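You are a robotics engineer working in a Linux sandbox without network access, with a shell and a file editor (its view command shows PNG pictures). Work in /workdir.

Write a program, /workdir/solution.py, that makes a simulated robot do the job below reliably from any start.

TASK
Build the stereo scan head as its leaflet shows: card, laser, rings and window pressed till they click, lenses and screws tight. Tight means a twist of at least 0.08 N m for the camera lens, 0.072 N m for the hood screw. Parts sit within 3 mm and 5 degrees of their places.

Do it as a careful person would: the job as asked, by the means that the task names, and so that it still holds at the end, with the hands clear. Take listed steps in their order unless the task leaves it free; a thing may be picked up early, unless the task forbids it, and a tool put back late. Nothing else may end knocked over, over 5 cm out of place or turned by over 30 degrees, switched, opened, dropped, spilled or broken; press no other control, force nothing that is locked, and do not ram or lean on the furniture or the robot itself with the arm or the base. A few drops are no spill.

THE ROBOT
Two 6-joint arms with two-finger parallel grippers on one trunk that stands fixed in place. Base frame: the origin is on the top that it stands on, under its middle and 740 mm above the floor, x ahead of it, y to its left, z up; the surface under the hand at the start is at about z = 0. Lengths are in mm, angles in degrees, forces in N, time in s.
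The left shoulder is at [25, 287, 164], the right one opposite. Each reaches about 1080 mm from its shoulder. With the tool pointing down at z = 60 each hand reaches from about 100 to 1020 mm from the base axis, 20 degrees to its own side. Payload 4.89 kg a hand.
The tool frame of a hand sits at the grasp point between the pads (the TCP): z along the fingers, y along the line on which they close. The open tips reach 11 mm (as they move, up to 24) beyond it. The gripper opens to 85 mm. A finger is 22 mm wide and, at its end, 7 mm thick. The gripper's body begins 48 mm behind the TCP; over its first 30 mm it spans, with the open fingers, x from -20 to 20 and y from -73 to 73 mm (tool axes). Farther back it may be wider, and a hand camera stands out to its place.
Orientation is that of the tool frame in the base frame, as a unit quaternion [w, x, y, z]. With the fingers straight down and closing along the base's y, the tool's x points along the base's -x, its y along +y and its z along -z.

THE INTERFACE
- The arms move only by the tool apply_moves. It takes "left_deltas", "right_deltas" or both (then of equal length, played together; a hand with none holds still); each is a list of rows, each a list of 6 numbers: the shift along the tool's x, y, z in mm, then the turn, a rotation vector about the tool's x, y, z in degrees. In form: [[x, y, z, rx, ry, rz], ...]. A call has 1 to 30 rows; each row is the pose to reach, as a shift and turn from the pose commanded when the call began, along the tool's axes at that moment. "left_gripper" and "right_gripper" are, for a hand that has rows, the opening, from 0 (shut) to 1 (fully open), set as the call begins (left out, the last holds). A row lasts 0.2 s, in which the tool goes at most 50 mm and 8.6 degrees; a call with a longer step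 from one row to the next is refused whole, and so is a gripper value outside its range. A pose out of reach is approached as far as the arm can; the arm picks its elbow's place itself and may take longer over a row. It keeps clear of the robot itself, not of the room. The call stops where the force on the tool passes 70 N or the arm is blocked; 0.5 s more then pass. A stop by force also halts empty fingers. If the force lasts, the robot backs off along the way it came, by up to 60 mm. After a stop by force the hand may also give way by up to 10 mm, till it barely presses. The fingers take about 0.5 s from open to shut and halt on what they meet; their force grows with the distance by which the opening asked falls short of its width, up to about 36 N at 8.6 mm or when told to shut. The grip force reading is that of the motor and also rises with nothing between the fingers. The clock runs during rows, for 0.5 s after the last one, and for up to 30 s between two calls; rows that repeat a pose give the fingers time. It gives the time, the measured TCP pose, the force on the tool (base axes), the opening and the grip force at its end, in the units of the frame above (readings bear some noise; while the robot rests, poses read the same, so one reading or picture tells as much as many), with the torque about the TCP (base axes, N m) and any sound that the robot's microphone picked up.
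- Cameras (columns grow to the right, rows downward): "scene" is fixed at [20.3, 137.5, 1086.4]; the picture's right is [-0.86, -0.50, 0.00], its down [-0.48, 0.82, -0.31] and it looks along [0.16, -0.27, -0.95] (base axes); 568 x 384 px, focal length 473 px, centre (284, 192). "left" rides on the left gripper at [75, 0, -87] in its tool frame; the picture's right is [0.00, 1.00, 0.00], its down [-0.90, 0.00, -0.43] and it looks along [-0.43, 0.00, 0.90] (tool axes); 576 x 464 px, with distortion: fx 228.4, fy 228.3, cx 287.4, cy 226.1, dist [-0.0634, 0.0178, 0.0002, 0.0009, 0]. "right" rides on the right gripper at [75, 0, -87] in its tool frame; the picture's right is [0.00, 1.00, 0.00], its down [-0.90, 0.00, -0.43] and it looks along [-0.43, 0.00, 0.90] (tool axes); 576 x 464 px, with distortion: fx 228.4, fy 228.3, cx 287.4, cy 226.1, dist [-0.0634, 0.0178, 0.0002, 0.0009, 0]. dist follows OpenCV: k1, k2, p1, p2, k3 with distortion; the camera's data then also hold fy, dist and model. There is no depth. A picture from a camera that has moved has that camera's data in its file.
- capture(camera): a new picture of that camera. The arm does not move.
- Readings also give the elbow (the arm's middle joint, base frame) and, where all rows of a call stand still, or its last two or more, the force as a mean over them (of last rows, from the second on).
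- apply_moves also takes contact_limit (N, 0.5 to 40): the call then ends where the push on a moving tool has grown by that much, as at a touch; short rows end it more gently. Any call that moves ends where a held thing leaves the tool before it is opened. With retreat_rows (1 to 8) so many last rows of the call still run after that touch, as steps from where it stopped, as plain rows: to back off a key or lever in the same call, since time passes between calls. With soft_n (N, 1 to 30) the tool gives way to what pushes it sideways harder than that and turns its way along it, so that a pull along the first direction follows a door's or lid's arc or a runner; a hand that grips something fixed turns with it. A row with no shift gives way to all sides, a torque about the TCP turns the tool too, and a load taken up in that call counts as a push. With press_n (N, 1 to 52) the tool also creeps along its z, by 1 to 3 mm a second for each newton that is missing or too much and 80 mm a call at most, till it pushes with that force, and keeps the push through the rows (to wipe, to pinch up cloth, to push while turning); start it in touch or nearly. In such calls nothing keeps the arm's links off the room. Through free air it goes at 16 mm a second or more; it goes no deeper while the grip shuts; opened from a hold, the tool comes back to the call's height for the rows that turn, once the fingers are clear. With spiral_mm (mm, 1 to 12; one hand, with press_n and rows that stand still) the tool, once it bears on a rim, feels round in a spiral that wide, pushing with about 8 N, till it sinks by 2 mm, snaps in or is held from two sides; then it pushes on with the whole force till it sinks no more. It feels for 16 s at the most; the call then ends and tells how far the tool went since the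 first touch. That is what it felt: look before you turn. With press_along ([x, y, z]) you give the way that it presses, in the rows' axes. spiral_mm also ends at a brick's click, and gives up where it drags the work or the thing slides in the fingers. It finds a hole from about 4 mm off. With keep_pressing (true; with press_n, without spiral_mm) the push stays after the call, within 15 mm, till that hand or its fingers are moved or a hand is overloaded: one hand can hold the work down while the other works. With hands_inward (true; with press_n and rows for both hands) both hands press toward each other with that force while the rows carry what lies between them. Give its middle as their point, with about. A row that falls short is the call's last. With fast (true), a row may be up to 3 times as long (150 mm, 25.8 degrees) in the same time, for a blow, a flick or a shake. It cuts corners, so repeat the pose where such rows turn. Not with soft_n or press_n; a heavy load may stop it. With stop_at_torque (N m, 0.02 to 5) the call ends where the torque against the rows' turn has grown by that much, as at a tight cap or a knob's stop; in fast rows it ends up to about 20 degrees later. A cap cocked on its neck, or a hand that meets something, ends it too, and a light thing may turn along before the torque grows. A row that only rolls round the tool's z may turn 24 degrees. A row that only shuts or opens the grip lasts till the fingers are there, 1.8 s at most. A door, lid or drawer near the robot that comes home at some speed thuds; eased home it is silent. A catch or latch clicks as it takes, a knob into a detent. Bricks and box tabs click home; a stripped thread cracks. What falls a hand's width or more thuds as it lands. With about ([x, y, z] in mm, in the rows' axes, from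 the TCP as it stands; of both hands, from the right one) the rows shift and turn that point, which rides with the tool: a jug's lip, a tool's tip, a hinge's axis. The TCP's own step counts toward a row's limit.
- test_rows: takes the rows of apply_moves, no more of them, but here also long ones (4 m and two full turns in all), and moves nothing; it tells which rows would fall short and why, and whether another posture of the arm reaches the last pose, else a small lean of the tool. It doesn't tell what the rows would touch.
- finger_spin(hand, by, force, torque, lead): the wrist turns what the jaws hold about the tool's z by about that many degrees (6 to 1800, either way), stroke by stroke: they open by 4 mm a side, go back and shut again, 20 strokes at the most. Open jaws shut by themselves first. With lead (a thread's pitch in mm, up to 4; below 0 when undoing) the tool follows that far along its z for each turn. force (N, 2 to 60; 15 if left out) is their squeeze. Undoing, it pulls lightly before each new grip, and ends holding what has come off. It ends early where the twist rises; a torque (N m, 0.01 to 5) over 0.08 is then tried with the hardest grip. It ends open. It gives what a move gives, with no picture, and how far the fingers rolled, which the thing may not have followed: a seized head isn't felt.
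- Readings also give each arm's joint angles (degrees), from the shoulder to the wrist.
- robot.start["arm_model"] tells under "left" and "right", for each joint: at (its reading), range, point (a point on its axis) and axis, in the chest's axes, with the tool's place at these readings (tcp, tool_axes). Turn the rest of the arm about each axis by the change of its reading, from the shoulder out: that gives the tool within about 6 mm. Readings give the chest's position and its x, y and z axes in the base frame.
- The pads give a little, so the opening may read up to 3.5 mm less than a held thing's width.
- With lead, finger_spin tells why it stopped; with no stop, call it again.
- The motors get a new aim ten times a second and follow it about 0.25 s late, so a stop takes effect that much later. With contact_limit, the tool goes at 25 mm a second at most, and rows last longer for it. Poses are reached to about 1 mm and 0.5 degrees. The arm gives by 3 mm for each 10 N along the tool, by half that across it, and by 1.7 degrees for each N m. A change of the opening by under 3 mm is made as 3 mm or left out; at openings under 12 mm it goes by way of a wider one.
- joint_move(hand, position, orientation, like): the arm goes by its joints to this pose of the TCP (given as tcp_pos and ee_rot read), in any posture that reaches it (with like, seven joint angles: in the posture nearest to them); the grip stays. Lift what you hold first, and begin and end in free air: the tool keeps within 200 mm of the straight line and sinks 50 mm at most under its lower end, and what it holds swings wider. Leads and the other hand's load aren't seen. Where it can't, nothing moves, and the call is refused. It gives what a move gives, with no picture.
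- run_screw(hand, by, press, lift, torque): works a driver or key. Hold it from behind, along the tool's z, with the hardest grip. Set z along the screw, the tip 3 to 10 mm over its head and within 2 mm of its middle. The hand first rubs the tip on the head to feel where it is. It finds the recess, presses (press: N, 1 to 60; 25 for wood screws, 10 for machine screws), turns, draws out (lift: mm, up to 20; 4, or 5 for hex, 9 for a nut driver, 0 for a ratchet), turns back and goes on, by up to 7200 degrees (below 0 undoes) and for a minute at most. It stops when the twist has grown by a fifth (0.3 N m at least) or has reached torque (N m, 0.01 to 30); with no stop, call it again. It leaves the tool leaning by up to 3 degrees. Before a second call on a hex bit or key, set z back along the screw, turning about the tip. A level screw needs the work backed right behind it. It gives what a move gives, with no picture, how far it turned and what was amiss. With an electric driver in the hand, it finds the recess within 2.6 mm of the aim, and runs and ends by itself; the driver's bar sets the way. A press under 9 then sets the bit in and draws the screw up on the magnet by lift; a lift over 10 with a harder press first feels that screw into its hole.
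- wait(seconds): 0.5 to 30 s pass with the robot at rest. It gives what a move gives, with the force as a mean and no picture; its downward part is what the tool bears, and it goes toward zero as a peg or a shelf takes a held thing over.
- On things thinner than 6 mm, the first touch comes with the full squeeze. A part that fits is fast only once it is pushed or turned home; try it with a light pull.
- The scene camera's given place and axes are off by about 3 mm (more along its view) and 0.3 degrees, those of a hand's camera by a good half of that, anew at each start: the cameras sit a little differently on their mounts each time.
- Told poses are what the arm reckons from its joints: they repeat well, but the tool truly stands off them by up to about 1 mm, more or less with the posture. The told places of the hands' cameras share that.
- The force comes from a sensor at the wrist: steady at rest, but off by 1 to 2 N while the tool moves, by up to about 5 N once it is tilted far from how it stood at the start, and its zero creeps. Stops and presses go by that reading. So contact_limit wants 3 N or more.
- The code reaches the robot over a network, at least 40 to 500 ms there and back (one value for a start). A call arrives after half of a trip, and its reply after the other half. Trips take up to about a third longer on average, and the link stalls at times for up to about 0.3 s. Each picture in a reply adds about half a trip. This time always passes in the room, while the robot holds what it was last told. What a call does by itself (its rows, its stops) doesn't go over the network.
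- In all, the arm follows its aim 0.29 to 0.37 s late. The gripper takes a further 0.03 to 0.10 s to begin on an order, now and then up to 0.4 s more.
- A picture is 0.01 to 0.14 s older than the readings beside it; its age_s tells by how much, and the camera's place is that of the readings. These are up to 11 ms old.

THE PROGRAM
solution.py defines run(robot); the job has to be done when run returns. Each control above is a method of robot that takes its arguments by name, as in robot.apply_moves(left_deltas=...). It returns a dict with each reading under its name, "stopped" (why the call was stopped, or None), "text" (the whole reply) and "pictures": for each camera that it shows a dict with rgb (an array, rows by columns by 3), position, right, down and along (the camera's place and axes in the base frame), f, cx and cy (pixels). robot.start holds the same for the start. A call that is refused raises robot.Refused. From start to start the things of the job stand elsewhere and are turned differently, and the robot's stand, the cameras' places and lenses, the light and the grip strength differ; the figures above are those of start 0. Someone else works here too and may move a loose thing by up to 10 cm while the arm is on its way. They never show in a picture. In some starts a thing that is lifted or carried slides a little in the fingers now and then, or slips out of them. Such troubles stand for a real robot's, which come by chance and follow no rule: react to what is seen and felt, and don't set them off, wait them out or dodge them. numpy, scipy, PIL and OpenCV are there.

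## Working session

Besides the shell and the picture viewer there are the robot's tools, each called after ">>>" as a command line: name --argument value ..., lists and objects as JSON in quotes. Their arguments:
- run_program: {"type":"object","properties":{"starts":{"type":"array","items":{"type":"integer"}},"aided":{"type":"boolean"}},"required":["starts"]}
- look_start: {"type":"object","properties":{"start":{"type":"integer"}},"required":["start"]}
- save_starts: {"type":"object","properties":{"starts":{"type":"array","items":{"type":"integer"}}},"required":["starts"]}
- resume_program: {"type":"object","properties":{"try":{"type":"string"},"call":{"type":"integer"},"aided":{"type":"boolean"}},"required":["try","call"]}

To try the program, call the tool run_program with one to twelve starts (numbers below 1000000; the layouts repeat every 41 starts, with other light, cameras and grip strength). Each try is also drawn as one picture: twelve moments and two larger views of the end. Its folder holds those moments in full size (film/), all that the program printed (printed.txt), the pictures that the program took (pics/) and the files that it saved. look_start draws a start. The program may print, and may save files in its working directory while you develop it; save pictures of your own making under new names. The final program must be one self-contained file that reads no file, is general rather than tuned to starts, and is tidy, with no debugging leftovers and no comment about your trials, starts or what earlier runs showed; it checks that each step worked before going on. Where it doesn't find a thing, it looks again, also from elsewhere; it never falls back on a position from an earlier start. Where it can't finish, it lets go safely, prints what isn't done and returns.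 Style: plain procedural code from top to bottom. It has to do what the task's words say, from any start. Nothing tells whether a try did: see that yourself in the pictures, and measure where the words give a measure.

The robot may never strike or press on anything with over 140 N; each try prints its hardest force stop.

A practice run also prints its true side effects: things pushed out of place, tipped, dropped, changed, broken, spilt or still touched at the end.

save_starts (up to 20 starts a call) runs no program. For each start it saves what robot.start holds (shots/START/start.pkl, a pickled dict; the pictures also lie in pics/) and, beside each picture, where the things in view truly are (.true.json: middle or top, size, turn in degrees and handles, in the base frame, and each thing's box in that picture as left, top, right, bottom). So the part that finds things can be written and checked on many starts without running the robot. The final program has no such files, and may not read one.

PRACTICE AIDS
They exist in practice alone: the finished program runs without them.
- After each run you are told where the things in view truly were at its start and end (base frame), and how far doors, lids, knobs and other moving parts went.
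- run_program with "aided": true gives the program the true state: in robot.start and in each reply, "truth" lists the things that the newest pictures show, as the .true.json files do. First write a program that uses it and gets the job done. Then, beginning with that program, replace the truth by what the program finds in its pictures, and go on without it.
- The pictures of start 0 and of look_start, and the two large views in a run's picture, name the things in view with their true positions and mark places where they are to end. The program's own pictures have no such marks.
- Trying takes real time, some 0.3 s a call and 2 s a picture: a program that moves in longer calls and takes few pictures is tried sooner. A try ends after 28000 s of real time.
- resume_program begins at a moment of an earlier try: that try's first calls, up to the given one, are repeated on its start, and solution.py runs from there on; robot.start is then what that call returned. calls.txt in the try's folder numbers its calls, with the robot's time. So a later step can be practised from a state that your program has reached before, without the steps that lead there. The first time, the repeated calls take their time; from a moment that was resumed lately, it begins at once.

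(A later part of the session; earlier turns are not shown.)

```bash
cd /workdir; cat src/e_finding.py src/f_clutter.py src/g_survey.py
```

```text
# ---------------------------------------------------------------- finding things by shape and colour

COLOURS = ("red", "copper", "yellow", "blue", "green", "dark", "hole", "grey", "slate", "steel", "metal", "light", "open")


def ramp(value, low, high):
    return np.clip((value - low) / (high - low), 0, 1)


def colours_of(shot):
    """How well each pixel fits each of COLOURS (0 to 1)."""
    if "colours" not in shot:
        red, green, blue, coolness = cv2.split(shot["layers"][:LOWEST_ROW] / FULL["int16"])
        light, top = (red + green + blue) / 3, np.maximum(np.maximum(red, green), blue) + 0.08
        warm, sallow, cool = (red - green) / top, (green - blue) / top, (blue - red) / top
        hues = [ramp(warm, 0.25, 0.4) * ramp(sallow, 0.18, 0.08), ramp(warm, 0.14, 0.24) * ramp(sallow, 0.06, 0.15),
                ramp(sallow, 0.2, 0.35) * ramp(warm, 0.32, 0.2) * ramp(cool, -0.15, -0.3), ramp(cool, 0.33, 0.48),
                ramp(warm, -0.12, -0.27) * ramp(sallow, 0.02, 0.13)]
        plain = 1 - np.maximum.reduce(hues)
        around = cv2.blur(cv2.morphologyEx(cv2.blur(coolness, (3, 3)), cv2.MORPH_OPEN, np.ones((21, 21))), (9, 9))
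        steel = ramp(coolness - np.maximum(around, -0.04), 0.025, 0.09) * ramp(light, 0.15, 0.3)
        tones = [ramp(light, 0.45, 0.3) * plain, ramp(light, 0.65, 0.4),
                 ramp(light, 0.1, 0.2) * ramp(light, 0.9, 0.78) * ramp(cool, -0.01, 0.06) * plain,
                 ramp(coolness, 0.05, 0.11) * ramp(light, 0.2, 0.3) * plain,
                 steel * plain, ramp(light, 0.25, 0.45) * plain, ramp(light, 0.55, 0.72) * plain,
                 ramp(light, 0.25, 0.45) * np.maximum(ramp(cool, 0.08, 0.03), ramp(light, 0.8, 0.9)) * (1 - hues[1])]
        shot["colours"] = [np.uint8(255 * fit + 0.5) for fit in hues + tones]
    return shot["colours"]


def swatches(model):
    """Points on and round a thing that tell it in a picture: place, normal, colour and group.

    The groups below zero form a halo just outside the body, where the bench should show.
    """
    if "swatches" not in model:
        solids = model["solids"]
        low = np.min([solid["middle"] - solid["half"] for solid in solids], 0) - 6
        high = np.max([solid["middle"] + solid["half"] for solid in solids], 0) + 6
        cloud = np.random.default_rng(0).uniform(low, high, (60000, 3))

        def depth(points):
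            return np.min([distance_to(solid, points) for solid in solids], 0)

        cloud = cloud[(np.abs(depth(cloud) - 3) < 3) & (cloud[:, 2] > model.get("sunk", -9))]
        normals = unit(np.stack([depth(cloud + 0.01 * axis) - depth(cloud) for axis in np.eye(3)], 1))
        skin = cloud - depth(cloud)[:, None] * normals
        group = np.argmin([distance_to(solid, cloud) for solid in solids], 0)
        names = np.array([str(solid["colour"]) for solid in solids], "U8")[group]
        names[(np.abs(normals[:, 2]) > 0.01) & (np.abs(normals[:, 2]) < 0.99)] = "None"
        for index, mark in enumerate(model.get("marks", ())):
            inside = distance_to(dict(mark, half=mark["half"] + (0, 0, 99)), skin)
            level = (normals[:, 2] > 0.9) & (np.abs(skin[:, 2] - mark["middle"][2] - mark["half"][2]) < 0.5)
            names[level & (inside < 1)] = "None"
            well = level & (inside < -0.4 * mark["half"][0])
            names[well], group[well] = mark["colour"], len(solids) + index
        rows = []
        for index in np.unique(group):
            mine = np.flatnonzero((group == index) & np.isin(names, COLOURS))[:60 if index < len(solids) else 12]
            rows.append(np.c_[skin[mine] - 0.8 * normals[mine], normals[mine],
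                              [COLOURS.index(name) for name in names[mine]], [index] * len(mine)])
        if model["body"]:
            sides = np.c_[normals, -normals].argmax(1)
            for side in range(6):
                mine = np.flatnonzero(sides == side)[:24]
                rows.append(np.c_[skin[mine] + 3.5 * normals[mine], normals[mine],
                                  [COLOURS.index(model["body"])] * len(mine), [-1 - side] * len(mine)])
        model["swatches"] = np.vstack(rows)
    return model["swatches"]


def likeness(model, poses, shots, strictness=2.0):
    """How well the pictures show the thing in each of these poses (0 to 1).

    The higher the strictness, the more a single patch of the wrong colour counts.
    """
    marks, poses = swatches(model), np.asarray(poses)
    colour, group = marks[:, 6].astype(int), marks[:, 7].astype(int)
    members, halo = (group[:, None] == np.unique(group)).astype(float), group < 0
    points = marks[:, :3] @ np.swapaxes(poses[:, :3, :3], 1, 2) + poses[:, None, :3, 3]
    normals = marks[:, 3:6] @ np.swapaxes(poses[:, :3, :3], 1, 2)
    found, seen = 0.0, 0.0
    for shot in shots:
        facing = (unit(camera(shot)[:3, 3] - points) * normals).sum(-1)
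        pixels = project(shot, points)
        weight = np.where(halo, ramp(np.abs(facing), 0.45, 0.25), ramp(facing, 0.15, 0.6))
        weight *= sample(unhidden(shot), pixels)
        fits = np.empty(weight.shape)
        for index in np.unique(colour):
            fits[:, colour == index] = sample(colours_of(shot)[index], pixels[:, colour == index])
        if halo.any():
            fits[:, halo] = (1 - fits[:, halo]) * (0.5 + 0.5 * sample(colours_of(shot)[-1], pixels[:, halo]))
        found += (weight * fits) @ members
        seen += weight @ members
    say = np.minimum(seen / (3 * len(shots)), 1)
    badness = (say * (0.1 + 0.9 * found / (seen + 1e-6)) ** -strictness).sum(1) / (say.sum(1) + 1e-6)
    return ramp(say.sum(1), 0.5, 2) / (badness + 1e-6) ** (1 / strictness)


def best_shots(shots, point, count=4, aslant=0.0):
    """The pictures of one hand that show this point nearest, from about that far (mm) off its plumb line."""
    merit = []
    for shot in shots:
        way = camera(shot)[:3, 3] - point
        seen = sample(unhidden(shot), project(shot, np.array([[point]])))[0, 0]
        merit.append(seen / np.hypot(1.5 * (np.hypot(*way[:2]) - aslant), way[2]))
    hand = shots[int(np.argmax(merit))]["hand"]
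    ranked = [i for i in np.argsort(merit)[::-1] if merit[i] > 0.62 * max(merit) > 0]
    return [shots[i] for i in ranked if shots[i]["hand"] == hand][:count]


def blobs(shots, colour, height, radius, zone):
    """Middles of the blobs of that colour and size in the zone (x0, x1, y0, y1), the clearest first."""
    step = 1.5 if radius < 8 else 2.0
    grid = np.mgrid[zone[0]:zone[1]:step, zone[2]:zone[3]:step, height:height + 0.5][..., 0].transpose(1, 2, 0)
    found, seen = 0.0, 1e-4
    for shot in shots:
        pixels = project(shot, grid)
        weight = sample(unhidden(shot), pixels) * unit(camera(shot)[:3, 3] - grid)[..., 2] ** 6
        found, seen = found + weight * sample(colours_of(shot)[COLOURS.index(colour)], pixels), seen + weight
    plan_view = np.float32(found / seen)
    inner, outer = (cv2.GaussianBlur(plan_view, (0, 0), share * radius / step) for share in (0.7, 1.5))
    peaks = (inner - outer == cv2.dilate(inner - outer, np.ones((int(2 * radius / step) + 1,) * 2))) & (inner - outer > 0.04)
    return grid[peaks][np.argsort((outer - inner)[peaks])]


def at_rest(places, rest):
    """Poses of a thing that lies in this way at these places (x, y, yaw)."""
    cosine, sine = np.cos(np.radians(places[:, 2])), np.sin(np.radians(places[:, 2]))
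    ground = np.tile(np.eye(4), (len(places), 1, 1))
    ground[:, 0, 0], ground[:, 0, 1], ground[:, 1, 0], ground[:, 1, 1] = cosine, -sine, sine, cosine
    ground[:, :2, 3] = places[:, :2]
    return ground @ rest


def climb(model, rest, place, shots, steps, turning):
    """The pose near place (x, y, yaw) in which the thing is most like its pictures."""
    swing = np.degrees(1 / max(np.abs(swatches(model)[:, :3] - middle_of(model)).max(), 10))
    moves = np.array(list(itertools.product((0, -1, 1), (0, -1, 1), (0, -swing, swing) if turning else (0,))))
    for step in steps:
        for _ in range(5):
            scores = likeness(model, at_rest(place + step * moves, rest), shots, 0.3)
            place = place + step * moves[scores.argmax()]
            if scores.argmax() == 0:
                break
    return at_rest(place[None], rest)[0], scores.max()


def judge(model, pose, shots, screens=(), reaches=(6, 4, 2.5, 2)):
    """Refine the pose of a thing at rest by its edges, and score how well it fits (0 to 1)."""
    centre = carry(pose, middle_of(model))
    turning = model.get("period") != 0 or abs(pose[2, 2]) < 0.9
    refined, share, count = fit(model, pose, shots, (3, 3, 0, 0, 0, 6 * turning), shift(*centre), reaches, screens)
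    alike = likeness(model, [refined], shots)[0]
    return {"pose": refined, "alike": alike, "share": share, "score": np.sqrt(alike * share)}


def sightings(kind, shots, zone, rests, others=()):
    """Where the pictures seem to show a thing of this kind, apart from the others; the best first."""
    model, found = MODELS[kind], []
    colour, height, radius, *span = model["key"]
    spots = [spot for spot in blobs(shots, colour, height, radius, zone) if not covered(spot[None], others)][:20]
    seeds = [(spot, None) for spot in spots]
    if span:
        seeds = [((a + b) / 2, heading(a - b)) for a, b in itertools.permutations(spots, 2)
                 if abs(np.linalg.norm(a - b) - span[0]) < 12]
    spread = np.linspace(-1, 1, 3 if span or radius < 30 else 7) * max(radius / 2.5, 3)
    for (spot, bearing), rest in itertools.product(seeds, rests):
        views = best_shots(shots, spot, *model.get("views", (3,)))
        period = model.get("period", 360) if abs(rest[2, 2]) > 0.9 else 360
        yaws = [bearing] if span else np.arange(0, max(period, 1), 18 if radius < 30 else 10)
        places = np.array(list(itertools.product(spot[0] + spread, spot[1] + spread, yaws)))
        scores = likeness(model, at_rest(places, rest), views, 0.3).reshape(-1, len(yaws)) if views else np.zeros((1, 1))
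        by_yaw = scores.max(0)
        peaks = np.flatnonzero((by_yaw >= np.maximum(np.roll(by_yaw, 1), np.roll(by_yaw, -1))) & (by_yaw > 0.3))
        for index in peaks[np.argsort(-by_yaw[peaks])][:4]:
            start = places[scores[:, index].argmax() * len(yaws) + index]
            pose, alike = climb(model, rest, start, views, (3.0, 1.0), period > 0)
            if alike > 0.5:
                sighting = judge(model, pose, views, screens_of(others))
                if 0.4 < sighting["score"] < 0.7:
                    again = judge(model, sighting["pose"], views, screens_of(others), (8, 5, 3, 2))
                    sighting = max(sighting, again, key=lambda result: result["score"])
                found.append(dict(sighting, kind=kind, state="loose"))
    return sorted(found, key=lambda sighting: -sighting["score"])


def screens_of(others):
    return [(pose_of(thing), MODELS[thing["kind"]]["solids"]) for thing in others]


def covered(points, others):
    """Whether one of the points lies within the outline of one of these things, seen from above."""
    column = np.vstack([points * (1, 1, 0) + height * UP for height in (4, 9, 15, 25)])
    return any(distance_to(solid, carry(inverse(pose), column)).min() < 2.5
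               for pose, solids in screens_of(others) for solid in solids)


def ribbing(pose, shot):
    """How strongly the top of the heat sink is striped along its x, and along its y."""
    grid = np.mgrid[-10:10:0.4, -10:10:0.4, 34:35][..., 0].transpose(1, 2, 0)
    face = sample(shot["layers"], project(shot, carry(pose, grid)))[..., :3].sum(2)
    return [np.abs(np.diff(face.mean(axis))).mean() for axis in (0, 1)]


# ---------------------------------------------------------------- everything else on the bench

CELL, CORNER, CELLS = 6.0, np.array([-150.0, -960.0, 0.0]), (180, 320, 70)


def depth_points(first, second):
    """Points on textured surfaces above the bench, from two pictures taken side by side."""
    baseline = camera(second)[:3, 3] - camera(first)[:3, 3]
    if baseline @ camera(first)[:3, 0] < 0:
        return depth_points(second, first)
    right = unit(baseline)
    down = unit(np.cross(camera(first)[:3, 2], right))
    rows, columns = np.mgrid[-235:125, -390:310]
    ways = np.stack([columns / 228, rows / 228, np.ones(rows.shape)], -1) @ [right, down, np.cross(right, down)]
    views, usable = [], []
    for shot in (first, second):
        pixels = project(shot, camera(shot)[:3, 3] + 100 * ways)
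        views.append(np.uint8(np.clip(200 * sample(shot["layers"], pixels)[..., :3], 0, 255)))
        usable.append(cv2.erode(sample(unhidden(shot), pixels), np.ones((7, 7))) > 0.5)
    matcher = cv2.StereoSGBM_create(0, 80, 5, 500, 2400, 1, 31, 12, 60, 1)
    disparity = matcher.compute(*views) / 16
    partner = np.take_along_axis(usable[1], np.clip(columns + 390 - disparity.astype(int), 0, 699), 1)
    texture = np.abs(cv2.Sobel(views[0], cv2.CV_32F, 1, 0)).max(2) > 40
    good = usable[0] & partner & texture & (disparity > 14)
    points = camera(first)[:3, 3] + ways[good] * (228 * np.linalg.norm(baseline) / disparity[good, None])
    points = points[points[:, 2] > 13]
    for centres, radii in first["arms"]:
        for centre, radius in zip(centres[0], radii):
            points = points[np.linalg.norm(points - centre, axis=1) > radius + 25]
    return points


def map_clutter():
    """Turn the points that belong to no known thing into a field of distances."""
    points = bench["points"]
    for pose, solids in screens_of(standing()) + [(np.eye(4), TRUNK)]:
        for solid in solids:
            points = points[distance_to(solid, carry(inverse(pose), points)) > 14]
    bench["points"] = points
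    cells = np.floor((points - CORNER) / CELL).astype(int)
    counts = np.zeros(CELLS, np.float32)
    np.add.at(counts, tuple(cells[((cells >= 0) & (cells < CELLS)).all(1)].T), 1)
    firm = (counts > 0) & (ndimage.uniform_filter(counts, 3) > 0.9)
    patches = ndimage.label(firm.any(2), np.ones((3, 3)))[0]
    area, tall = (np.bincount(patches.ravel(), firm[..., low:].any(2).ravel()) for low in (0, 8))
    firm &= ((area > 30) | (tall > 2))[patches][..., None]      # small low patches are mismatched shadows
    squares = np.stack([cv2.distanceTransform(np.uint8(~firm[..., level:].any(2)), cv2.DIST_L2, 0).clip(0, 40) ** 2
                        for level in range(CELLS[2])])
    for level in range(CELLS[2] - 1, 0, -1):
        squares[level] = (squares[:level + 1] + np.arange(level, -1, -1, np.float32)[:, None, None] ** 2).min(0)
    bench["clutter"] = np.moveaxis(CELL * (np.sqrt(squares) - 0.5), 0, 2)


def clutter_distance(points):
    cells = np.moveaxis((points - CORNER) / CELL - 0.5, -1, 0)
    return ndimage.map_coordinates(bench["clutter"], cells, order=1, mode="constant", cval=200)


# ---------------------------------------------------------------- taking stock

BENCH, MIDDLE = (-40, 660, -560, 360), np.array([320.0, -80.0, 0.0])
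EASIEST_FIRST = "chassis hood holder driver card module laser window ring lens sink screw".split()
# Where each hand's camera looks the bench over: x, y, z and its lean towards the far side.
OUTLOOKS = {"left": [(290, 150, 390, 35), (380, 200, 300, 0), (380, 0, 300, 0), (240, 0, 300, 0),
                     (110, 0, 300, 0), (100, 200, 300, 0), (240, 200, 300, 0)],
            "right": [(290, -300, 390, 35), (380, -380, 300, 0), (380, -190, 300, 0), (240, -190, 300, 0),
                      (100, -190, 300, 0), (240, -380, 300, 0)]}


def survey(robot, scatter):
    """Pairs of pictures from all over the bench, taken up to scatter (mm) beside the outlooks."""
    pairs = []
    for hand in HANDS:
        set_grip(robot, hand, 9)
        for x, y, z, lean in OUTLOOKS[hand]:
            first = fingers_down((x, y, z) + chance.uniform(-scatter, scatter, 3) * (1, 1, 0), 0) @ turn(y=-lean) @ shift(-75, 0, 87)
            second = first @ shift(y=45 if hand == "right" else -45)
            if room(hand, [first, second], 9) > 10:
                travel(robot, hand, first)
                pairs.append([snap(robot, hand)])
                glide(robot, hand, second, 200)
                pairs[-1].append(snap(robot, hand))
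        park(robot, hand)
    return pairs


def viewpoints(hand, point, height, count):
    """Free poses that show the point to the hand's camera, from headings as far apart as may be."""
    poses = [fingers_down((point[0], point[1], height), yaw) @ shift(x=-30) for yaw in range(-180, 180, 20)]
    poses = [pose for pose in poses if room(hand, [pose], opening(hand), held[hand]) > 15]
    poses.sort(key=lambda pose: solve_arm(hand, pose)[5])
    if len(poses) > count:
        poses = [poses[int((i + 0.5) * len(poses) / count)] for i in range(count)]
    return poses[::-1] if joints(hand)[5] > 0 else poses


def calibrate(robot, hand, targets, shots):
    """Find how the camera sits on its mount, by looking at one thing from all sides."""
    for target in targets:
        poses = viewpoints(hand, target["pose"][:3, 3], 95, 4)
        if len(poses) < 4 or np.ptp([solve_arm(hand, pose)[5] for pose in poses]) < 120:
            continue
        views = best_shots([shot for shot in shots if shot["hand"] == hand], target["pose"][:3, 3], 3)
        for pose in poses:
            travel(robot, hand, pose)
            views.append(snap(robot, hand))
        _, share, _ = fit(MODELS[target["kind"]], target["pose"], views, (4, 4, 0, 0, 0, 2),
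                          reaches=(10, 7, 4, 3, 2, 2), calibrate=True)
        note("calibrated", hand, target["kind"], round(share, 2), untwist(mount[hand]))
        if share > 0.45:
            return
        mount[hand] = np.eye(4)


def rests_of(kind):
    """The ways in which a thing may be lying: only one that has been dropped or put down is not as usual."""
    return MODELS[kind]["rests"][:None if kind in bench["upset"] else 1]


def recognise(kind, shots, zone, doubt=0.0):
    """Add the things of this kind that the pictures show and that are not yet accounted for."""
    model, others = MODELS[kind], standing()
    found = sightings(kind, shots, zone, rests_of(kind), others)
    if kind == "card":
        found = [sighting for sighting in found if sighting["pose"][2, 2] < 0.9] + cards_in_holder(shots)
    for sighting in found:
        spots = carry(sighting["pose"], balls_of(model)[:, :3])
        if sighting["pose"][2, 2] != model["rests"][0][2, 2]:
            sighting["score"] *= 0.93
        if clutter_distance(spots * (1, 1, 0) + 78 * UP).min() < 12:
            sighting["score"] *= 0.6
        if sum(name == kind and np.linalg.norm(spots.mean(0) - spot) < 18 for name, spot in bench["mirages"]) > 1:
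            sighting["score"] = 0.0
    for sighting in sorted(found, key=lambda sighting: -sighting["score"]):
        wanted = model["count"] > sum(thing["kind"] == kind for thing in things)
        beside = [other for other in standing() if (kind, other["kind"]) != ("card", "holder")]
        if wanted and sighting["score"] > model.get("sure", 0.6) - doubt and not covered(core_of(sighting), beside):
            note("found", kind, sighting["score"], sighting["pose"][:3, 3], sighting["pose"][:3, 2])
            things.append(sighting)


def core_of(thing):
    """Points along the middle of a thing."""
    model = MODELS[thing["kind"]]
    return carry(thing["pose"], (balls_of(model)[:, :3] + middle_of(model)) / 2)


def cards_in_holder(shots):
    """The ways in which the card may stand in the holder's slot, with their scores."""
    found = []
    for holder in [thing for thing in things if thing["kind"] == "holder"]:
        views = best_shots(shots, holder["pose"][:3, 3], *MODELS["card"]["views"])
        for first, second in itertools.product((0, 180), repeat=2) if views else ():
            pose = holder["pose"] @ turn(z=first) @ shift(0, -24.6, 4) @ turn(z=second)
            sighting = judge(MODELS["card"], pose, views, screens_of([holder]))
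            found.append(dict(sighting, kind="card", state="loose", pose=pose, holder=holder))
    return found


def take_stock(robot):
    """Look the whole bench over: find the head, the loose things and whatever else stands about."""
    first_time = bench["clutter"] is None
    pairs = survey(robot, 0 if first_time else 45)
    shots = [shot for pair in pairs for shot in pair if shot["tool"][2, 2] < -0.95]
    things[:] = [thing for thing in things if thing["state"] != "loose" or thing.get("misfit") and not thing.get("astray")]
    bench.update(points=np.vstack([depth_points(*pair) for pair in pairs]), fixtures=[])
    if first_time:
        map_clutter()
        targets = []
        for kind in ("chassis", "ring"):
            found = sightings(kind, shots[::2], BENCH, MODELS[kind]["rests"][:1])
            targets += sorted(found, key=lambda sighting: -sighting["share"])[:MODELS[kind]["count"]]
        for hand in HANDS:
            calibrate(robot, hand, [target for target in targets if target["share"] > 0.4], shots)
        bench["points"] = np.vstack([depth_points(*pair) for pair in pairs])
    elif fitted():
        find_head(best_shots(shots, head_pose()[:3, 3], 6))
    map_clutter()
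    for doubt, kind in itertools.product((0.0, 0.13), EASIEST_FIRST):
        if MODELS[kind]["count"] > sum(thing["kind"] == kind for thing in things):
            recognise(kind, shots, BENCH, doubt)
    map_clutter()


def look_round(robot, point, count=3):
    """Pictures of the bench round a point, by the hand that gets the better views of it."""
    options = []
    for hand, pull in itertools.product(HANDS, (0.0, 0.25, 0.5)):
        poses = viewpoints(hand, point + pull * (MIDDLE - point), 170, count)
        merit = len(poses) - 4 * pull - 0.8 * (held[hand] is not None) - np.linalg.norm(tool(hand)[:3, 3] - point) / 2000
        options.append((merit, hand, poses))
    _, hand, poses = max(options, key=lambda option: option[0])
    if held[hand] is None:
        set_grip(robot, hand, 9)
    shots = []
    for pose in poses:
        travel(robot, hand, pose)
        shots.append(snap(robot, hand))
    return shots


def seek(robot, thing):
    """A thing is not where it was: look for it round its last place."""
    kind, point = thing["kind"], carry(thing["pose"], middle_of(MODELS[thing["kind"]]))
    shots = look_round(robot, point * (1, 1, 0))
    forget(thing)
    if fitted() and np.linalg.norm(head_pose()[:3, 3] - point) < 200:
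        track_head(shots)
    zone = (point[0] - 240, point[0] + 240, point[1] - 240, point[1] + 240)
    if kind == "card":
        things[:] = [other for other in things if other["kind"] != "holder"]
        recognise("holder", shots, zone)
    recognise(kind, shots, zone)
    map_clutter()


# ---------------------------------------------------------------- keeping track of the head

def fitted():
    return sorted([thing for thing in things if thing["state"] == "fitted"], key=lambda thing: thing["rank"])


def head_pose():
    return fitted()[0]["pose"]


def add_to_head(thing, seat):
    """Count the thing as part of the head, and rebuild the model of what the head looks like."""
    thing.update(pose=head_pose() @ seat if fitted() else thing["pose"], rank=thing.get("rank", len(fitted())))
    thing.update(state="fitted", seat=seat)
    parts, kinds = fitted(), [part["kind"] for part in fitted()]
    model = {"solids": [], "marks": [], "body": None if "hood" in kinds else "grey"}
    for part in parts[kinds.index("hood") if "hood" in kinds else 0:]:
        for key in ("solids", "marks"):
            model[key] += [dict(solid, middle=solid["middle"] + part["seat"][:3, 3],
                                edged=solid["edged"] and part["kind"] in ("chassis", "hood", "ring"))
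                           for solid in MODELS[part["kind"]].get(key, ())]
    if "hood" in kinds:
        model["solids"][0] = block(234, 58, 0, LEDGE + HOOD_TOP, "light", corner=2)
    MODELS["head"] = model


def track_head(shots, guesses=()):
    """Follow the head by its edges, from its last pose or the guesses. Tells whether it was there."""
    results = []
    for guess in [head_pose(), *guesses]:
        pose, share, count = fit(MODELS["head"], guess, shots, (3, 3, 0, 0, 0, 2), reaches=(7, 4, 2.5, 2),
                                 screens=shots[0]["load"] if len(shots) == 1 else ())
        results.append((share * (count > 60) + 0.06 * (not results), pose))
        if results[-1][0] > 0.9:
            break
    share, pose = max(results, key=lambda result: result[0])
    note("head", share, len(results), count, untwist(inverse(head_pose()) @ pose))
    if share > 0.6:
        for part in fitted():
            part["pose"] = pose @ part["seat"]
    return share > 0.6


def find_head(shots):
    """Search the pictures for the head, within a hand's length of its last pose and turned any way."""
    model, (x, y), yaw = MODELS["head"], head_pose()[:2, 3], heading(head_pose()[:3, 0])
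    offsets, best = np.arange(-110, 111, 10), []
    for swing in range(0, 360, 8):
        places = np.array(list(itertools.product(x + offsets, y + offsets, [yaw + swing])))
        scores = likeness(model, at_rest(places, shift()), shots[:3], 0.3)
        best.append((scores.max(), *places[scores.argmax()]))
    guesses = [climb(model, shift(), np.array(place[1:]), shots[:3], (3.0, 1.0), True)[0] for place in sorted(best)[-4:]]
    return track_head(shots, [guess @ turn(z=flip) for guess in guesses[::-1] for flip in (0, 180)])


def see_head(robot, shot):
    """Update the head's pose from this picture; if it is not there, look for it."""
    nearby = [head_pose() @ shift(x, y) for x, y in ((5, 0), (-5, 0), (0, 6), (0, -6), (11, 0), (-11, 0))]
    if not track_head([shot], nearby):
        if not find_head(look_round(robot, head_pose()[:3, 3])):
            raise Trouble("the head is not where it was")
        map_clutter()
```

```bash
cd /workdir; cat src/h_grips.py src/i_handling.py
```

```text
# ---------------------------------------------------------------- choosing grips

# How a part is held for fitting: the height of the finger tips on it, its width between them, how far that
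# lies off its middle, and the step between the headings of the hand that suit it.
GRIPS = {"chassis": (7, 50, 0, 180), "card": (17, 5.6, -2, 180), "sink": (16, 25, 0, 90), "laser": (20, 20, 0, 15),
         "module": (14, 28.6, 0, 90), "hood": (18, 58, 0, 180), "screw": (21, 9, 0, 15), "lens": (27, 27, 0, 15),
         "ring": (1.5, 52, 0, 15), "window": (3, 26, 0, 15)}
# How a lying part is held across its axis: where along it, its width there, and the tips' height over the bench.
SIDE_GRIPS = {"laser": (4, 20, 4), "lens": (10, 24.8, 5), "screw": (5, 5, 0), "sink": (8, 25, 4),
              "module": (8, 28.6, 4), "window": (3, 26, 4)}
STAND_OFF = 50.0


def height_of(kind):
    return max(solid["middle"][2] + solid["half"][2] for solid in MODELS[kind]["solids"])


def top_grip(kind, yaw, along=0.0):
    """The tool's pose, in the part's frame, that holds it for fitting."""
    tip, width, offset, _ = GRIPS[kind]
    return shift(along, offset, tip + tip_reach(width)) @ turn(z=yaw) @ turn(y=180)


def pinch(point, yaw, width, lean, bite):
    """A leaning tool pose whose lowest finger corners are bite below the point that they pinch."""
    slope, side = np.tan(np.radians(abs(lean))) + 1e-6, np.sign(lean)
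    offset = (min(bite / slope, 22 * np.hypot(1, slope) - bite * slope) - bite * slope) / 2
    corner = fingers_down(point - bite * UP, yaw) @ shift(x=-side * offset) @ turn(y=lean)
    return corner @ shift(side * 11, 0, -tip_reach(width))


def holds_on(thing):
    """Where the fingers can pinch a thing as it lies: point, heading, width, bite, and how awkward that is."""
    kind, pose = thing["kind"], thing["pose"]
    tip, width, offset, step = GRIPS[kind]
    length = height_of(kind)
    turns = [heading(pose[:3, 0]) + yaw for yaw in range(0, 360, step)]
    if pose[2, 2] > 0.9:
        bite = min(8.0, (length - tip) / 2)
        return [(carry(pose, (along, offset, tip + bite)), yaw, width, bite, abs(along) / 10)
                for along in ((0, -35, 35) if kind in ("hood", "chassis") else (0,)) for yaw in turns]
    along, width, tip = SIDE_GRIPS.get(kind, (0, width, 0))
    if pose[2, 2] < -0.9:
        return [(carry(pose, (0, 0, min(length / 2, 10))), yaw, width, 4.0, 0) for yaw in turns]
    point, middle, yaw = carry(pose, (0, 0, along)), carry(pose, (0, 0, length / 2)), heading(pose[:3, 2])
    return [hold for flip in (0, 180) for hold in ((point, yaw + flip, width, point[2] - tip, flip / 60),
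                                                   (middle, yaw + flip + 90, length, middle[2] - min(tip, 2), 16))]


def bench_grips(thing):
    """The ways to take hold of a thing as it lies: the tool's pose, the width, and how awkward that is."""
    holds = holds_on(thing)
    slanting = itertools.product((-20, 20, -40, 40), holds[::3 if len(holds) > 12 else 1])
    return [(pinch(point, yaw, width, lean, bite), width, awkward + (lean != 0) * 3 + abs(lean) / 6)
            for lean, (point, yaw, width, bite, awkward) in [*[(0, hold) for hold in holds], *slanting]]


def comfort(hand, pose):
    """From 0 at a joint's limit to 1 where all joints are well inside their ranges."""
    posture = solve_arm(hand, pose)
    return ramp(np.minimum(posture - JOINT_LOW, JOINT_HIGH - posture).min(), 0, 20)


def fitting_poses(hand, kind, seat, grasp):
    """Merits and tool poses, the best first, in which the hand can set a part, held like this, into its seat."""
    options = []
    if grasp[2, 2] > -0.9:
        return options
    for yaw in range(0, 360, MODELS[kind].get("period", 360) or 15):
        pose = head_pose() @ seat @ turn(z=yaw) @ inverse(grasp)
        free = room(hand, [shift(z=rise) @ pose for rise in (1.5, 25, STAND_OFF + 30)], GRIPS[kind][1] + 6)
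        if free > 0.3:
            options.append((min(free, 8) + 3 * comfort(hand, pose), pose))
    return sorted(options, key=lambda option: -option[0])


def turning_room(hand, kind, seat):
    """How far the hand can roll either way round a threaded part in its seat, and its pose midway."""
    rolls, free = np.arange(-160, 161, 5), True
    started = [thing for thing in things if thing["state"] == "started"]
    for rise in (STAND_OFF + 30, 25, 1.5):
        postures = [solve_arm(hand, shift(z=rise) @ head_pose() @ seat @ top_grip(kind, yaw)) for yaw in (0, 180)]
        postures = np.array([np.r_[posture[:5], roll] for posture in postures if posture is not None for roll in rolls])
        if not len(postures):
            return 0, None
        free &= clearance(hand, postures[:len(rolls)], GRIPS[kind][1] + 11, None, started, None) > 0.3
    runs = ndimage.label(free)[0]
    if not runs.any():
        return 0, None
    longest = rolls[runs == np.bincount(runs)[1:].argmax() + 1]
    pose = place_arm(hand, np.r_[postures[0, :5], longest.mean()])[0][0]
    return min(np.ptp(longest) / 2, 90), shift(z=-rise) @ pose


def can_fit(hand, kind, seat):
    return any(fitting_poses(hand, kind, seat, inverse(top_grip(kind, yaw))) for yaw in (0, 90, 180, 270)
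               if yaw % GRIPS[kind][3] == 0 and yaw < max(MODELS[kind].get("period", 360), 1))


def grasp_of(thing, pose):
    """The thing's pose in the frame of a tool that takes it at pose; a round thing counts as squarely held."""
    grasp = inverse(pose) @ thing["pose"]
    if MODELS[thing["kind"]].get("period") == 0 and grasp[2, 2] < -0.9:
        grasp = grasp @ turn(z=heading(grasp[1, :3]) - 90)
    return grasp


def misses_with(hand, grasp):
    return sum(side == hand and np.abs(untwist(inverse(tried) @ grasp)).max() < 10 for side, tried in bench["misses"])


def ways_to_take(thing, seat=None):
    """The free grips on a thing, the best first. Those that lead to its seat sooner count for more."""
    kind, ways, fits = thing["kind"], [], {}
    able = {hand: seat is not None and can_fit(hand, kind, seat) for hand in HANDS}
    for hand, (pose, width, awkward) in itertools.product(HANDS, bench_grips(thing)):
        if solve_arm(hand, pose) is None or awkward > 5 and any(way["direct"] for way in ways):
            continue
        grasp = grasp_of(thing, pose)
        path = [pose @ shift(z=-back) for back in (0, 12, 25, STAND_OFF)]
        for margin in (16, 8):
            free = room(hand, path, width + margin, skip=[thing])
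            if free > 1.5:
                break
        if free <= 1.5:
            continue
        merit = min(free, 8) + margin / 2 - awkward + 3 * comfort(hand, pose) - 14 * misses_with(hand, grasp)
        merit -= np.abs(solve_arm(hand, pose) - joints(hand)).max() / 90
        key = (hand, *np.round(grasp[:3].ravel(), 1) + 0.0)
        if able[hand] and grasp[2, 2] < -0.99 and key not in fits:
            fits[key] = fitting_poses(hand, kind, seat, grasp)
        passable = able[OTHER[hand]] and thing["pose"][2, 2] < 0.9 and awkward < 4
        merit += 30 + fits[key][0][0] if fits.get(key) else 15 * passable
        ways.append({"merit": merit, "hand": hand, "pose": pose, "width": width, "opening": width + margin,
                     "direct": bool(fits.get(key)), "ready": bool(fits.get(key)) or passable})
    return sorted(ways, key=lambda way: -way["merit"])


def rough_ways(thing):
    """Slanting, off-centre grips that get a thing out of a tight spot, the best first."""
    dice, holds, ways = np.random.default_rng(0), holds_on(thing), []
    swivel = 0 if thing["kind"] in ("chassis", "hood", "card") else 35
    for hand in HANDS * 400:
        point, yaw, width, bite, _ = holds[dice.integers(len(holds))]
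        skew, lean, aside = dice.uniform(-1, 1, 3) * (swivel, 45, 8)
        pose = pinch(carry(shift(*point) @ turn(z=yaw + skew), (aside, 0, 0)), yaw + skew, width, lean, bite)
        wide = min(width / np.cos(np.radians(skew)) + 22 * np.tan(np.radians(abs(skew))) + 8, 85)
        if room(hand, [pose @ shift(z=-STAND_OFF)], wide) > 3:
            free = room(hand, [pose @ shift(z=-back) for back in (0, 12, 25)], wide, skip=[thing])
            settled = shift(*point) @ turn(z=skew) @ shift(*-point) @ thing["pose"]
            merit = 2 * min(free, 5) - abs(skew) / 12 - abs(lean) / 15 - abs(aside) / 3
            merit -= 14 * misses_with(hand, grasp_of(thing, pose))
            if free > -4:
                ways.append({"merit": merit, "hand": hand, "pose": pose, "width": width, "opening": wide, "settled": settled})
    return sorted(ways, key=lambda way: -way["merit"])


def free_spots(near):
    """Points on the middle of the bench, those with most room round them and nearest to a point first."""
    spots = np.mgrid[160:501:20, -400:141:20, 0:1].reshape(3, -1).T.astype(float)
    free = clutter_distance(spots + 8 * UP)
    for pose, solids in screens_of(standing()):
        for solid in solids:
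            free = np.minimum(free, distance_to(solid, carry(inverse(pose), spots + 8 * UP)))
    merit = np.minimum(free, 60) - np.linalg.norm(spots[:, :2] - near[:2], axis=1) / 12
    return spots[np.argsort(-merit)]


def meeting(giver, seat):
    """Poses in which the giver shows its load and the other hand takes it for fitting, or None."""
    thing, taker = held[giver], OTHER[giver]
    kind, side, best = thing["kind"], 1 if taker == "left" else -1, (-np.inf, None)
    width, mine = GRIPS[kind][1] + 14, gripper_balls(thing["width"] + 12)
    grips = []
    for yaw in range(0, 360, 90):
        grip = top_grip(kind, yaw + heading(thing["grasp"][1, :3]) * (GRIPS[kind][3] < 90))
        theirs = gripper_balls(width)
        apart = gaps(carry(thing["grasp"] @ grip, theirs[:, :3]), theirs[:, 3], mine[:, :3], mine[:, 3])
        if apart > 1.5 and abs((thing["grasp"] @ grip)[1, 1]) < 0.5 and fitting_poses(taker, kind, seat, inverse(grip)):
            grips.append(grip)
    for spot, height in itertools.product(free_spots(MIDDLE + (0, 80, 0))[:40:8], (100, 140, 190)):
        for swing, rise, spin, grip in itertools.product((0, -30, 30, -60, 60), (45, 20, 0), range(0, 360, 45), grips):
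            part = shift(*spot + height * UP) @ turn(z=side * 90 + swing) @ turn(y=90 - rise) @ turn(z=spin)
            shown, taking = part @ inverse(thing["grasp"]), part @ grip
            shown_back, taking_back = shown @ shift(z=-STAND_OFF), taking @ shift(z=-STAND_OFF)
            postures = [*map(solve_arm, (giver, taker) * 2, (shown, taking, shown_back, taking_back))]
            if any(posture is None for posture in postures):
                continue
            merit = 10 * min(comfort(giver, shown), comfort(taker, taking)) - 6 * max(shown[2, 2], taking[2, 2])
            merit -= (np.abs(postures[0] - joints(giver)).max() + abs(postures[1][5])) / 90
            if merit > best[0] and room(giver, [shown, shown_back], thing["width"] + 12, thing) > 18:
                arms = [arm_balls(hand, posture, 40) for hand, posture in zip((giver, taker), postures)]
                apart = min(gaps(one[0][:, :one[2]], one[1][:one[2]], two[0][0], two[1])[0] for one, two in (arms, arms[::-1]))
                if apart > 30 and room(taker, [taking, taking_back], width) > 18:
                    best = (merit, (shown, grip))
        if best[1]:
            break
    return best[1]


# ---------------------------------------------------------------- taking things and putting them down

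def look_closely(thing, shot):
    """Correct a loose thing's pose from a close picture. Tells whether it is there."""
    kind, pose = thing["kind"], thing["pose"]
    model, others = MODELS[kind], standing(thing)
    middle, guesses = carry(pose, middle_of(model)), [pose]
    if "holder" in thing:
        there = look_closely(thing["holder"], shot)
        found = cards_in_holder([shot]) if there else [{"score": 0}]
    else:
        if kind in ("chassis", "hood", "holder"):
            guesses = [pose @ shift(x=along) @ turn(z=flip) for along in (0, -5, 5) for flip in (0, 180)]
        elif abs(pose[2, 2]) < 0.9:
            guesses.append(shift(*middle) @ turn(z=180) @ shift(*-middle) @ pose)
        found = [judge(model, guess, [shot], screens_of(others)) for guess in guesses]
        if kind not in ("chassis", "hood", "holder"):
            zone = (middle[0] - 45, middle[0] + 45, middle[1] - 45, middle[1] + 45)
            rest = min(model["rests"], key=lambda rest: np.linalg.norm(rest[2, :3] - pose[2, :3]))
            found += sightings(kind, [shot], zone, [rest], others)
    trust = 0.12 if kind in ("chassis", "hood") else 0.02
    best = max(found, key=lambda sighting: sighting["score"] + trust * (sighting is found[0]))
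    note("close", kind, np.array([sighting["score"] for sighting in found]), best.get("alike"), untwist(inverse(pose) @ best.get("pose", pose)))
    if best["score"] < model.get("sure", 0.6) - 0.1:
        return False
    thing["pose"] = best["pose"]
    if kind == "sink" and pose[2, 2] > 0.9:
        along_x, along_y = ribbing(thing["pose"], shot)
        note("ribs", along_x, along_y)
        thing["pose"] = thing["pose"] @ turn(z=90 * (along_x > along_y))
    return True


def shut_on(robot, hand, width, leeway=2.0):
    """Close the fingers. Tells whether they met something of that width."""
    set_grip(robot, hand, 0)
    if opening(hand) > width + 2:
        play(robot, hand, [aim[hand]] * 2)
    return max(width - 1.5 - leeway, 2) < opening(hand) < width + leeway


def release(robot, hand, margin):
    """Open the fingers by a margin. Returns the thing they held, with its last pose."""
    thing = held[hand]
    thing.update(pose=pose_of(thing), state="loose")
    held[hand] = None
    set_grip(robot, hand, opening(hand) + margin)
    return thing


def approach(robot, thing, seat):
    """Bring a hand over a thing and look at it. Returns the way to take it, or None if it isn't there."""
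    for attempt in range(4):
        ways = ways_to_take(thing, seat) or rough_ways(thing)
        if not ways:
            raise Trouble(f"there is no room to take the {thing['kind']}")
        way = ways[0]
        if attempt:
            near = [other for other in ways if other["hand"] == hand and other["merit"] > way["merit"] - 6
                    and np.abs(untwist(inverse(hover) @ other["pose"]) - (0, 0, STAND_OFF, 0, 0, 0)).max() < 9]
            if near:
                return near[0]
        hand, hover = way["hand"], way["pose"] @ shift(z=-STAND_OFF)
        note("way", thing["kind"], hand, way["merit"], way.get("direct", "rough"), way["opening"], angle_between(hover[:3, 2], -UP))
        set_grip(robot, hand, way["opening"])
        travel(robot, hand, hover)
        if not look_closely(thing, snap(robot, hand)):
            return None
    raise Trouble(f"the {thing['kind']} does not keep still")


def take(robot, thing, way):
    """Lower the hand over a thing, grip it and lift it. After a rough grip it has to be taken afresh."""
    hand, pose, rough = way["hand"], way["pose"], "settled" in way
    if abs(opening(hand) - way["opening"]) > 3:
        set_grip(robot, hand, way["opening"])
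    glide(robot, hand, pose @ shift(z=-STAND_OFF + 8))
    glide(robot, hand, pose @ shift(z=-5), 40, contact_limit=5)
    if np.linalg.norm(tool(hand)[:3, 3] - pose[:3, 3]) < 7:
        glide(robot, hand, pose @ shift(z=4 if way["width"] < 5.5 else 0.3), 7, contact_limit=3)
    short = (inverse(tool(hand)) @ pose)[2, 3]
    note("short", short)
    if short > 2.5 or not shut_on(robot, hand, way["width"], 6 if rough else 2):
        set_grip(robot, hand, way["opening"])
        glide(robot, hand, pose @ shift(z=-STAND_OFF), 60)
        bench["misses"].append((hand, grasp_of(thing, pose)))
        raise Trouble(f"the {hand} hand missed the {thing['kind']}")
    thing.update(pose=way.get("settled", thing["pose"]), misfit=rough or thing.get("misfit"))
    thing.update(grasp=grasp_of(thing, pose @ shift(*(inverse(pose) @ tool(hand))[:3, 3] * (1, 0, 1))),
                 ground=pose @ grasp_of(thing, pose), state="held", width=opening(hand))
    thing.pop("holder", None)
    held[hand] = thing
    glide(robot, hand, pose @ shift(z=-STAND_OFF), 60)


def fetch(robot, thing, seat=None):
    """Pick a loose thing up, or else find out where it has gone."""
    way = None if thing.get("astray") else approach(robot, thing, seat)
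    if way is None:
        bench["mirages"].append((thing["kind"], core_of(thing).mean(0)))
        seek(robot, thing)
    else:
        take(robot, thing, way)


def lay_down(robot, hand, pose):
    """Set the thing in this hand down on the bench, at pose."""
    thing = held[hand]
    goal = pose @ inverse(thing["grasp"])
    travel(robot, hand, shift(z=STAND_OFF + 5) @ goal)
    glide(robot, hand, shift(z=14) @ goal, 60, contact_limit=5)
    glide(robot, hand, shift(z=-2) @ goal, 12, contact_limit=3)
    release(robot, hand, 14)
    thing.update(pose=pose, misfit=False)
    bench["upset"].add(thing["kind"])
    glide(robot, hand, aim[hand] @ shift(z=-STAND_OFF), 60)


def places_for(hand, swings):
    """Free poses on the bench for the thing in this hand, lying as it last did; the nearest first."""
    thing = held[hand]
    middle = carry(thing["ground"], middle_of(MODELS[thing["kind"]])) * (1, 1, 0)
    for spot, swing in itertools.product(free_spots(middle)[:160], swings):
        pose = shift(*spot) @ turn(z=swing) @ shift(*-middle) @ thing["ground"]
        goal = pose @ inverse(thing["grasp"])
        if room(hand, [goal, goal @ shift(z=-STAND_OFF), shift(z=STAND_OFF) @ goal], thing["width"] + 14) > 4:
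            balls = balls_of(MODELS[thing["kind"]])
            points = carry(pose, balls[:, :3])
            free = [distance_to(solid, carry(inverse(place), points)) for place, solids in screens_of(standing()) for solid in solids]
            if (np.min([clutter_distance(points), *free], 0) - balls[:, 3]).min() > 10:
                yield pose


def put_aside(robot, hand, suits=lambda pose: True):
    """Put the thing in this hand down, if possible in a pose that suits."""
    places = places_for(hand, (0, -30, 30, -60, 60, -90, 90, 180))
    first = next(places, None)
    if first is None:
        raise Trouble(f"there is no free place for the {held[hand]['kind']}")
    lay_down(robot, hand, next(filter(suits, itertools.chain([first], itertools.islice(places, 120))), first))


def hand_over(robot, giver, shown, grip):
    """Pass the thing to the other hand, which takes it by its top."""
    thing, taker = held[giver], OTHER[giver]
    width = GRIPS[thing["kind"]][1]
    set_grip(robot, taker, width + 14)
    travel(robot, giver, shown)
    travel(robot, taker, pose_of(thing) @ grip @ shift(z=-STAND_OFF), alone=False)
    pose = pose_of(thing) @ grip
    glide(robot, taker, pose @ shift(z=-22), 80)
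    glide(robot, taker, pose, 25, contact_limit=5)
    note("handover", untwist(inverse(pose) @ tool(taker)))
    if np.linalg.norm(tool(taker)[:3, 3] - pose[:3, 3]) > 2.5 or not shut_on(robot, taker, width):
        set_grip(robot, taker, width + 14)
        glide(robot, taker, pose @ shift(z=-STAND_OFF), 80)
        thing["misfit"] = True
        raise Trouble(f"the {taker} hand missed the {thing['kind']}")
    lag = (inverse(tool(taker)) @ pose_of(thing) @ grip)[:3, 3] * (1, 0, 1)
    release(robot, giver, 12)
    held[taker] = thing
    thing.update(state="held", width=opening(taker), ground=shift(*pose[:2, 3]), misfit=thing["kind"] == "sink",
                 grasp=shift(*lag) @ grasp_of(dict(thing, pose=inverse(grip)), shift()))
    glide(robot, giver, aim[giver] @ shift(z=-STAND_OFF), 60)
```

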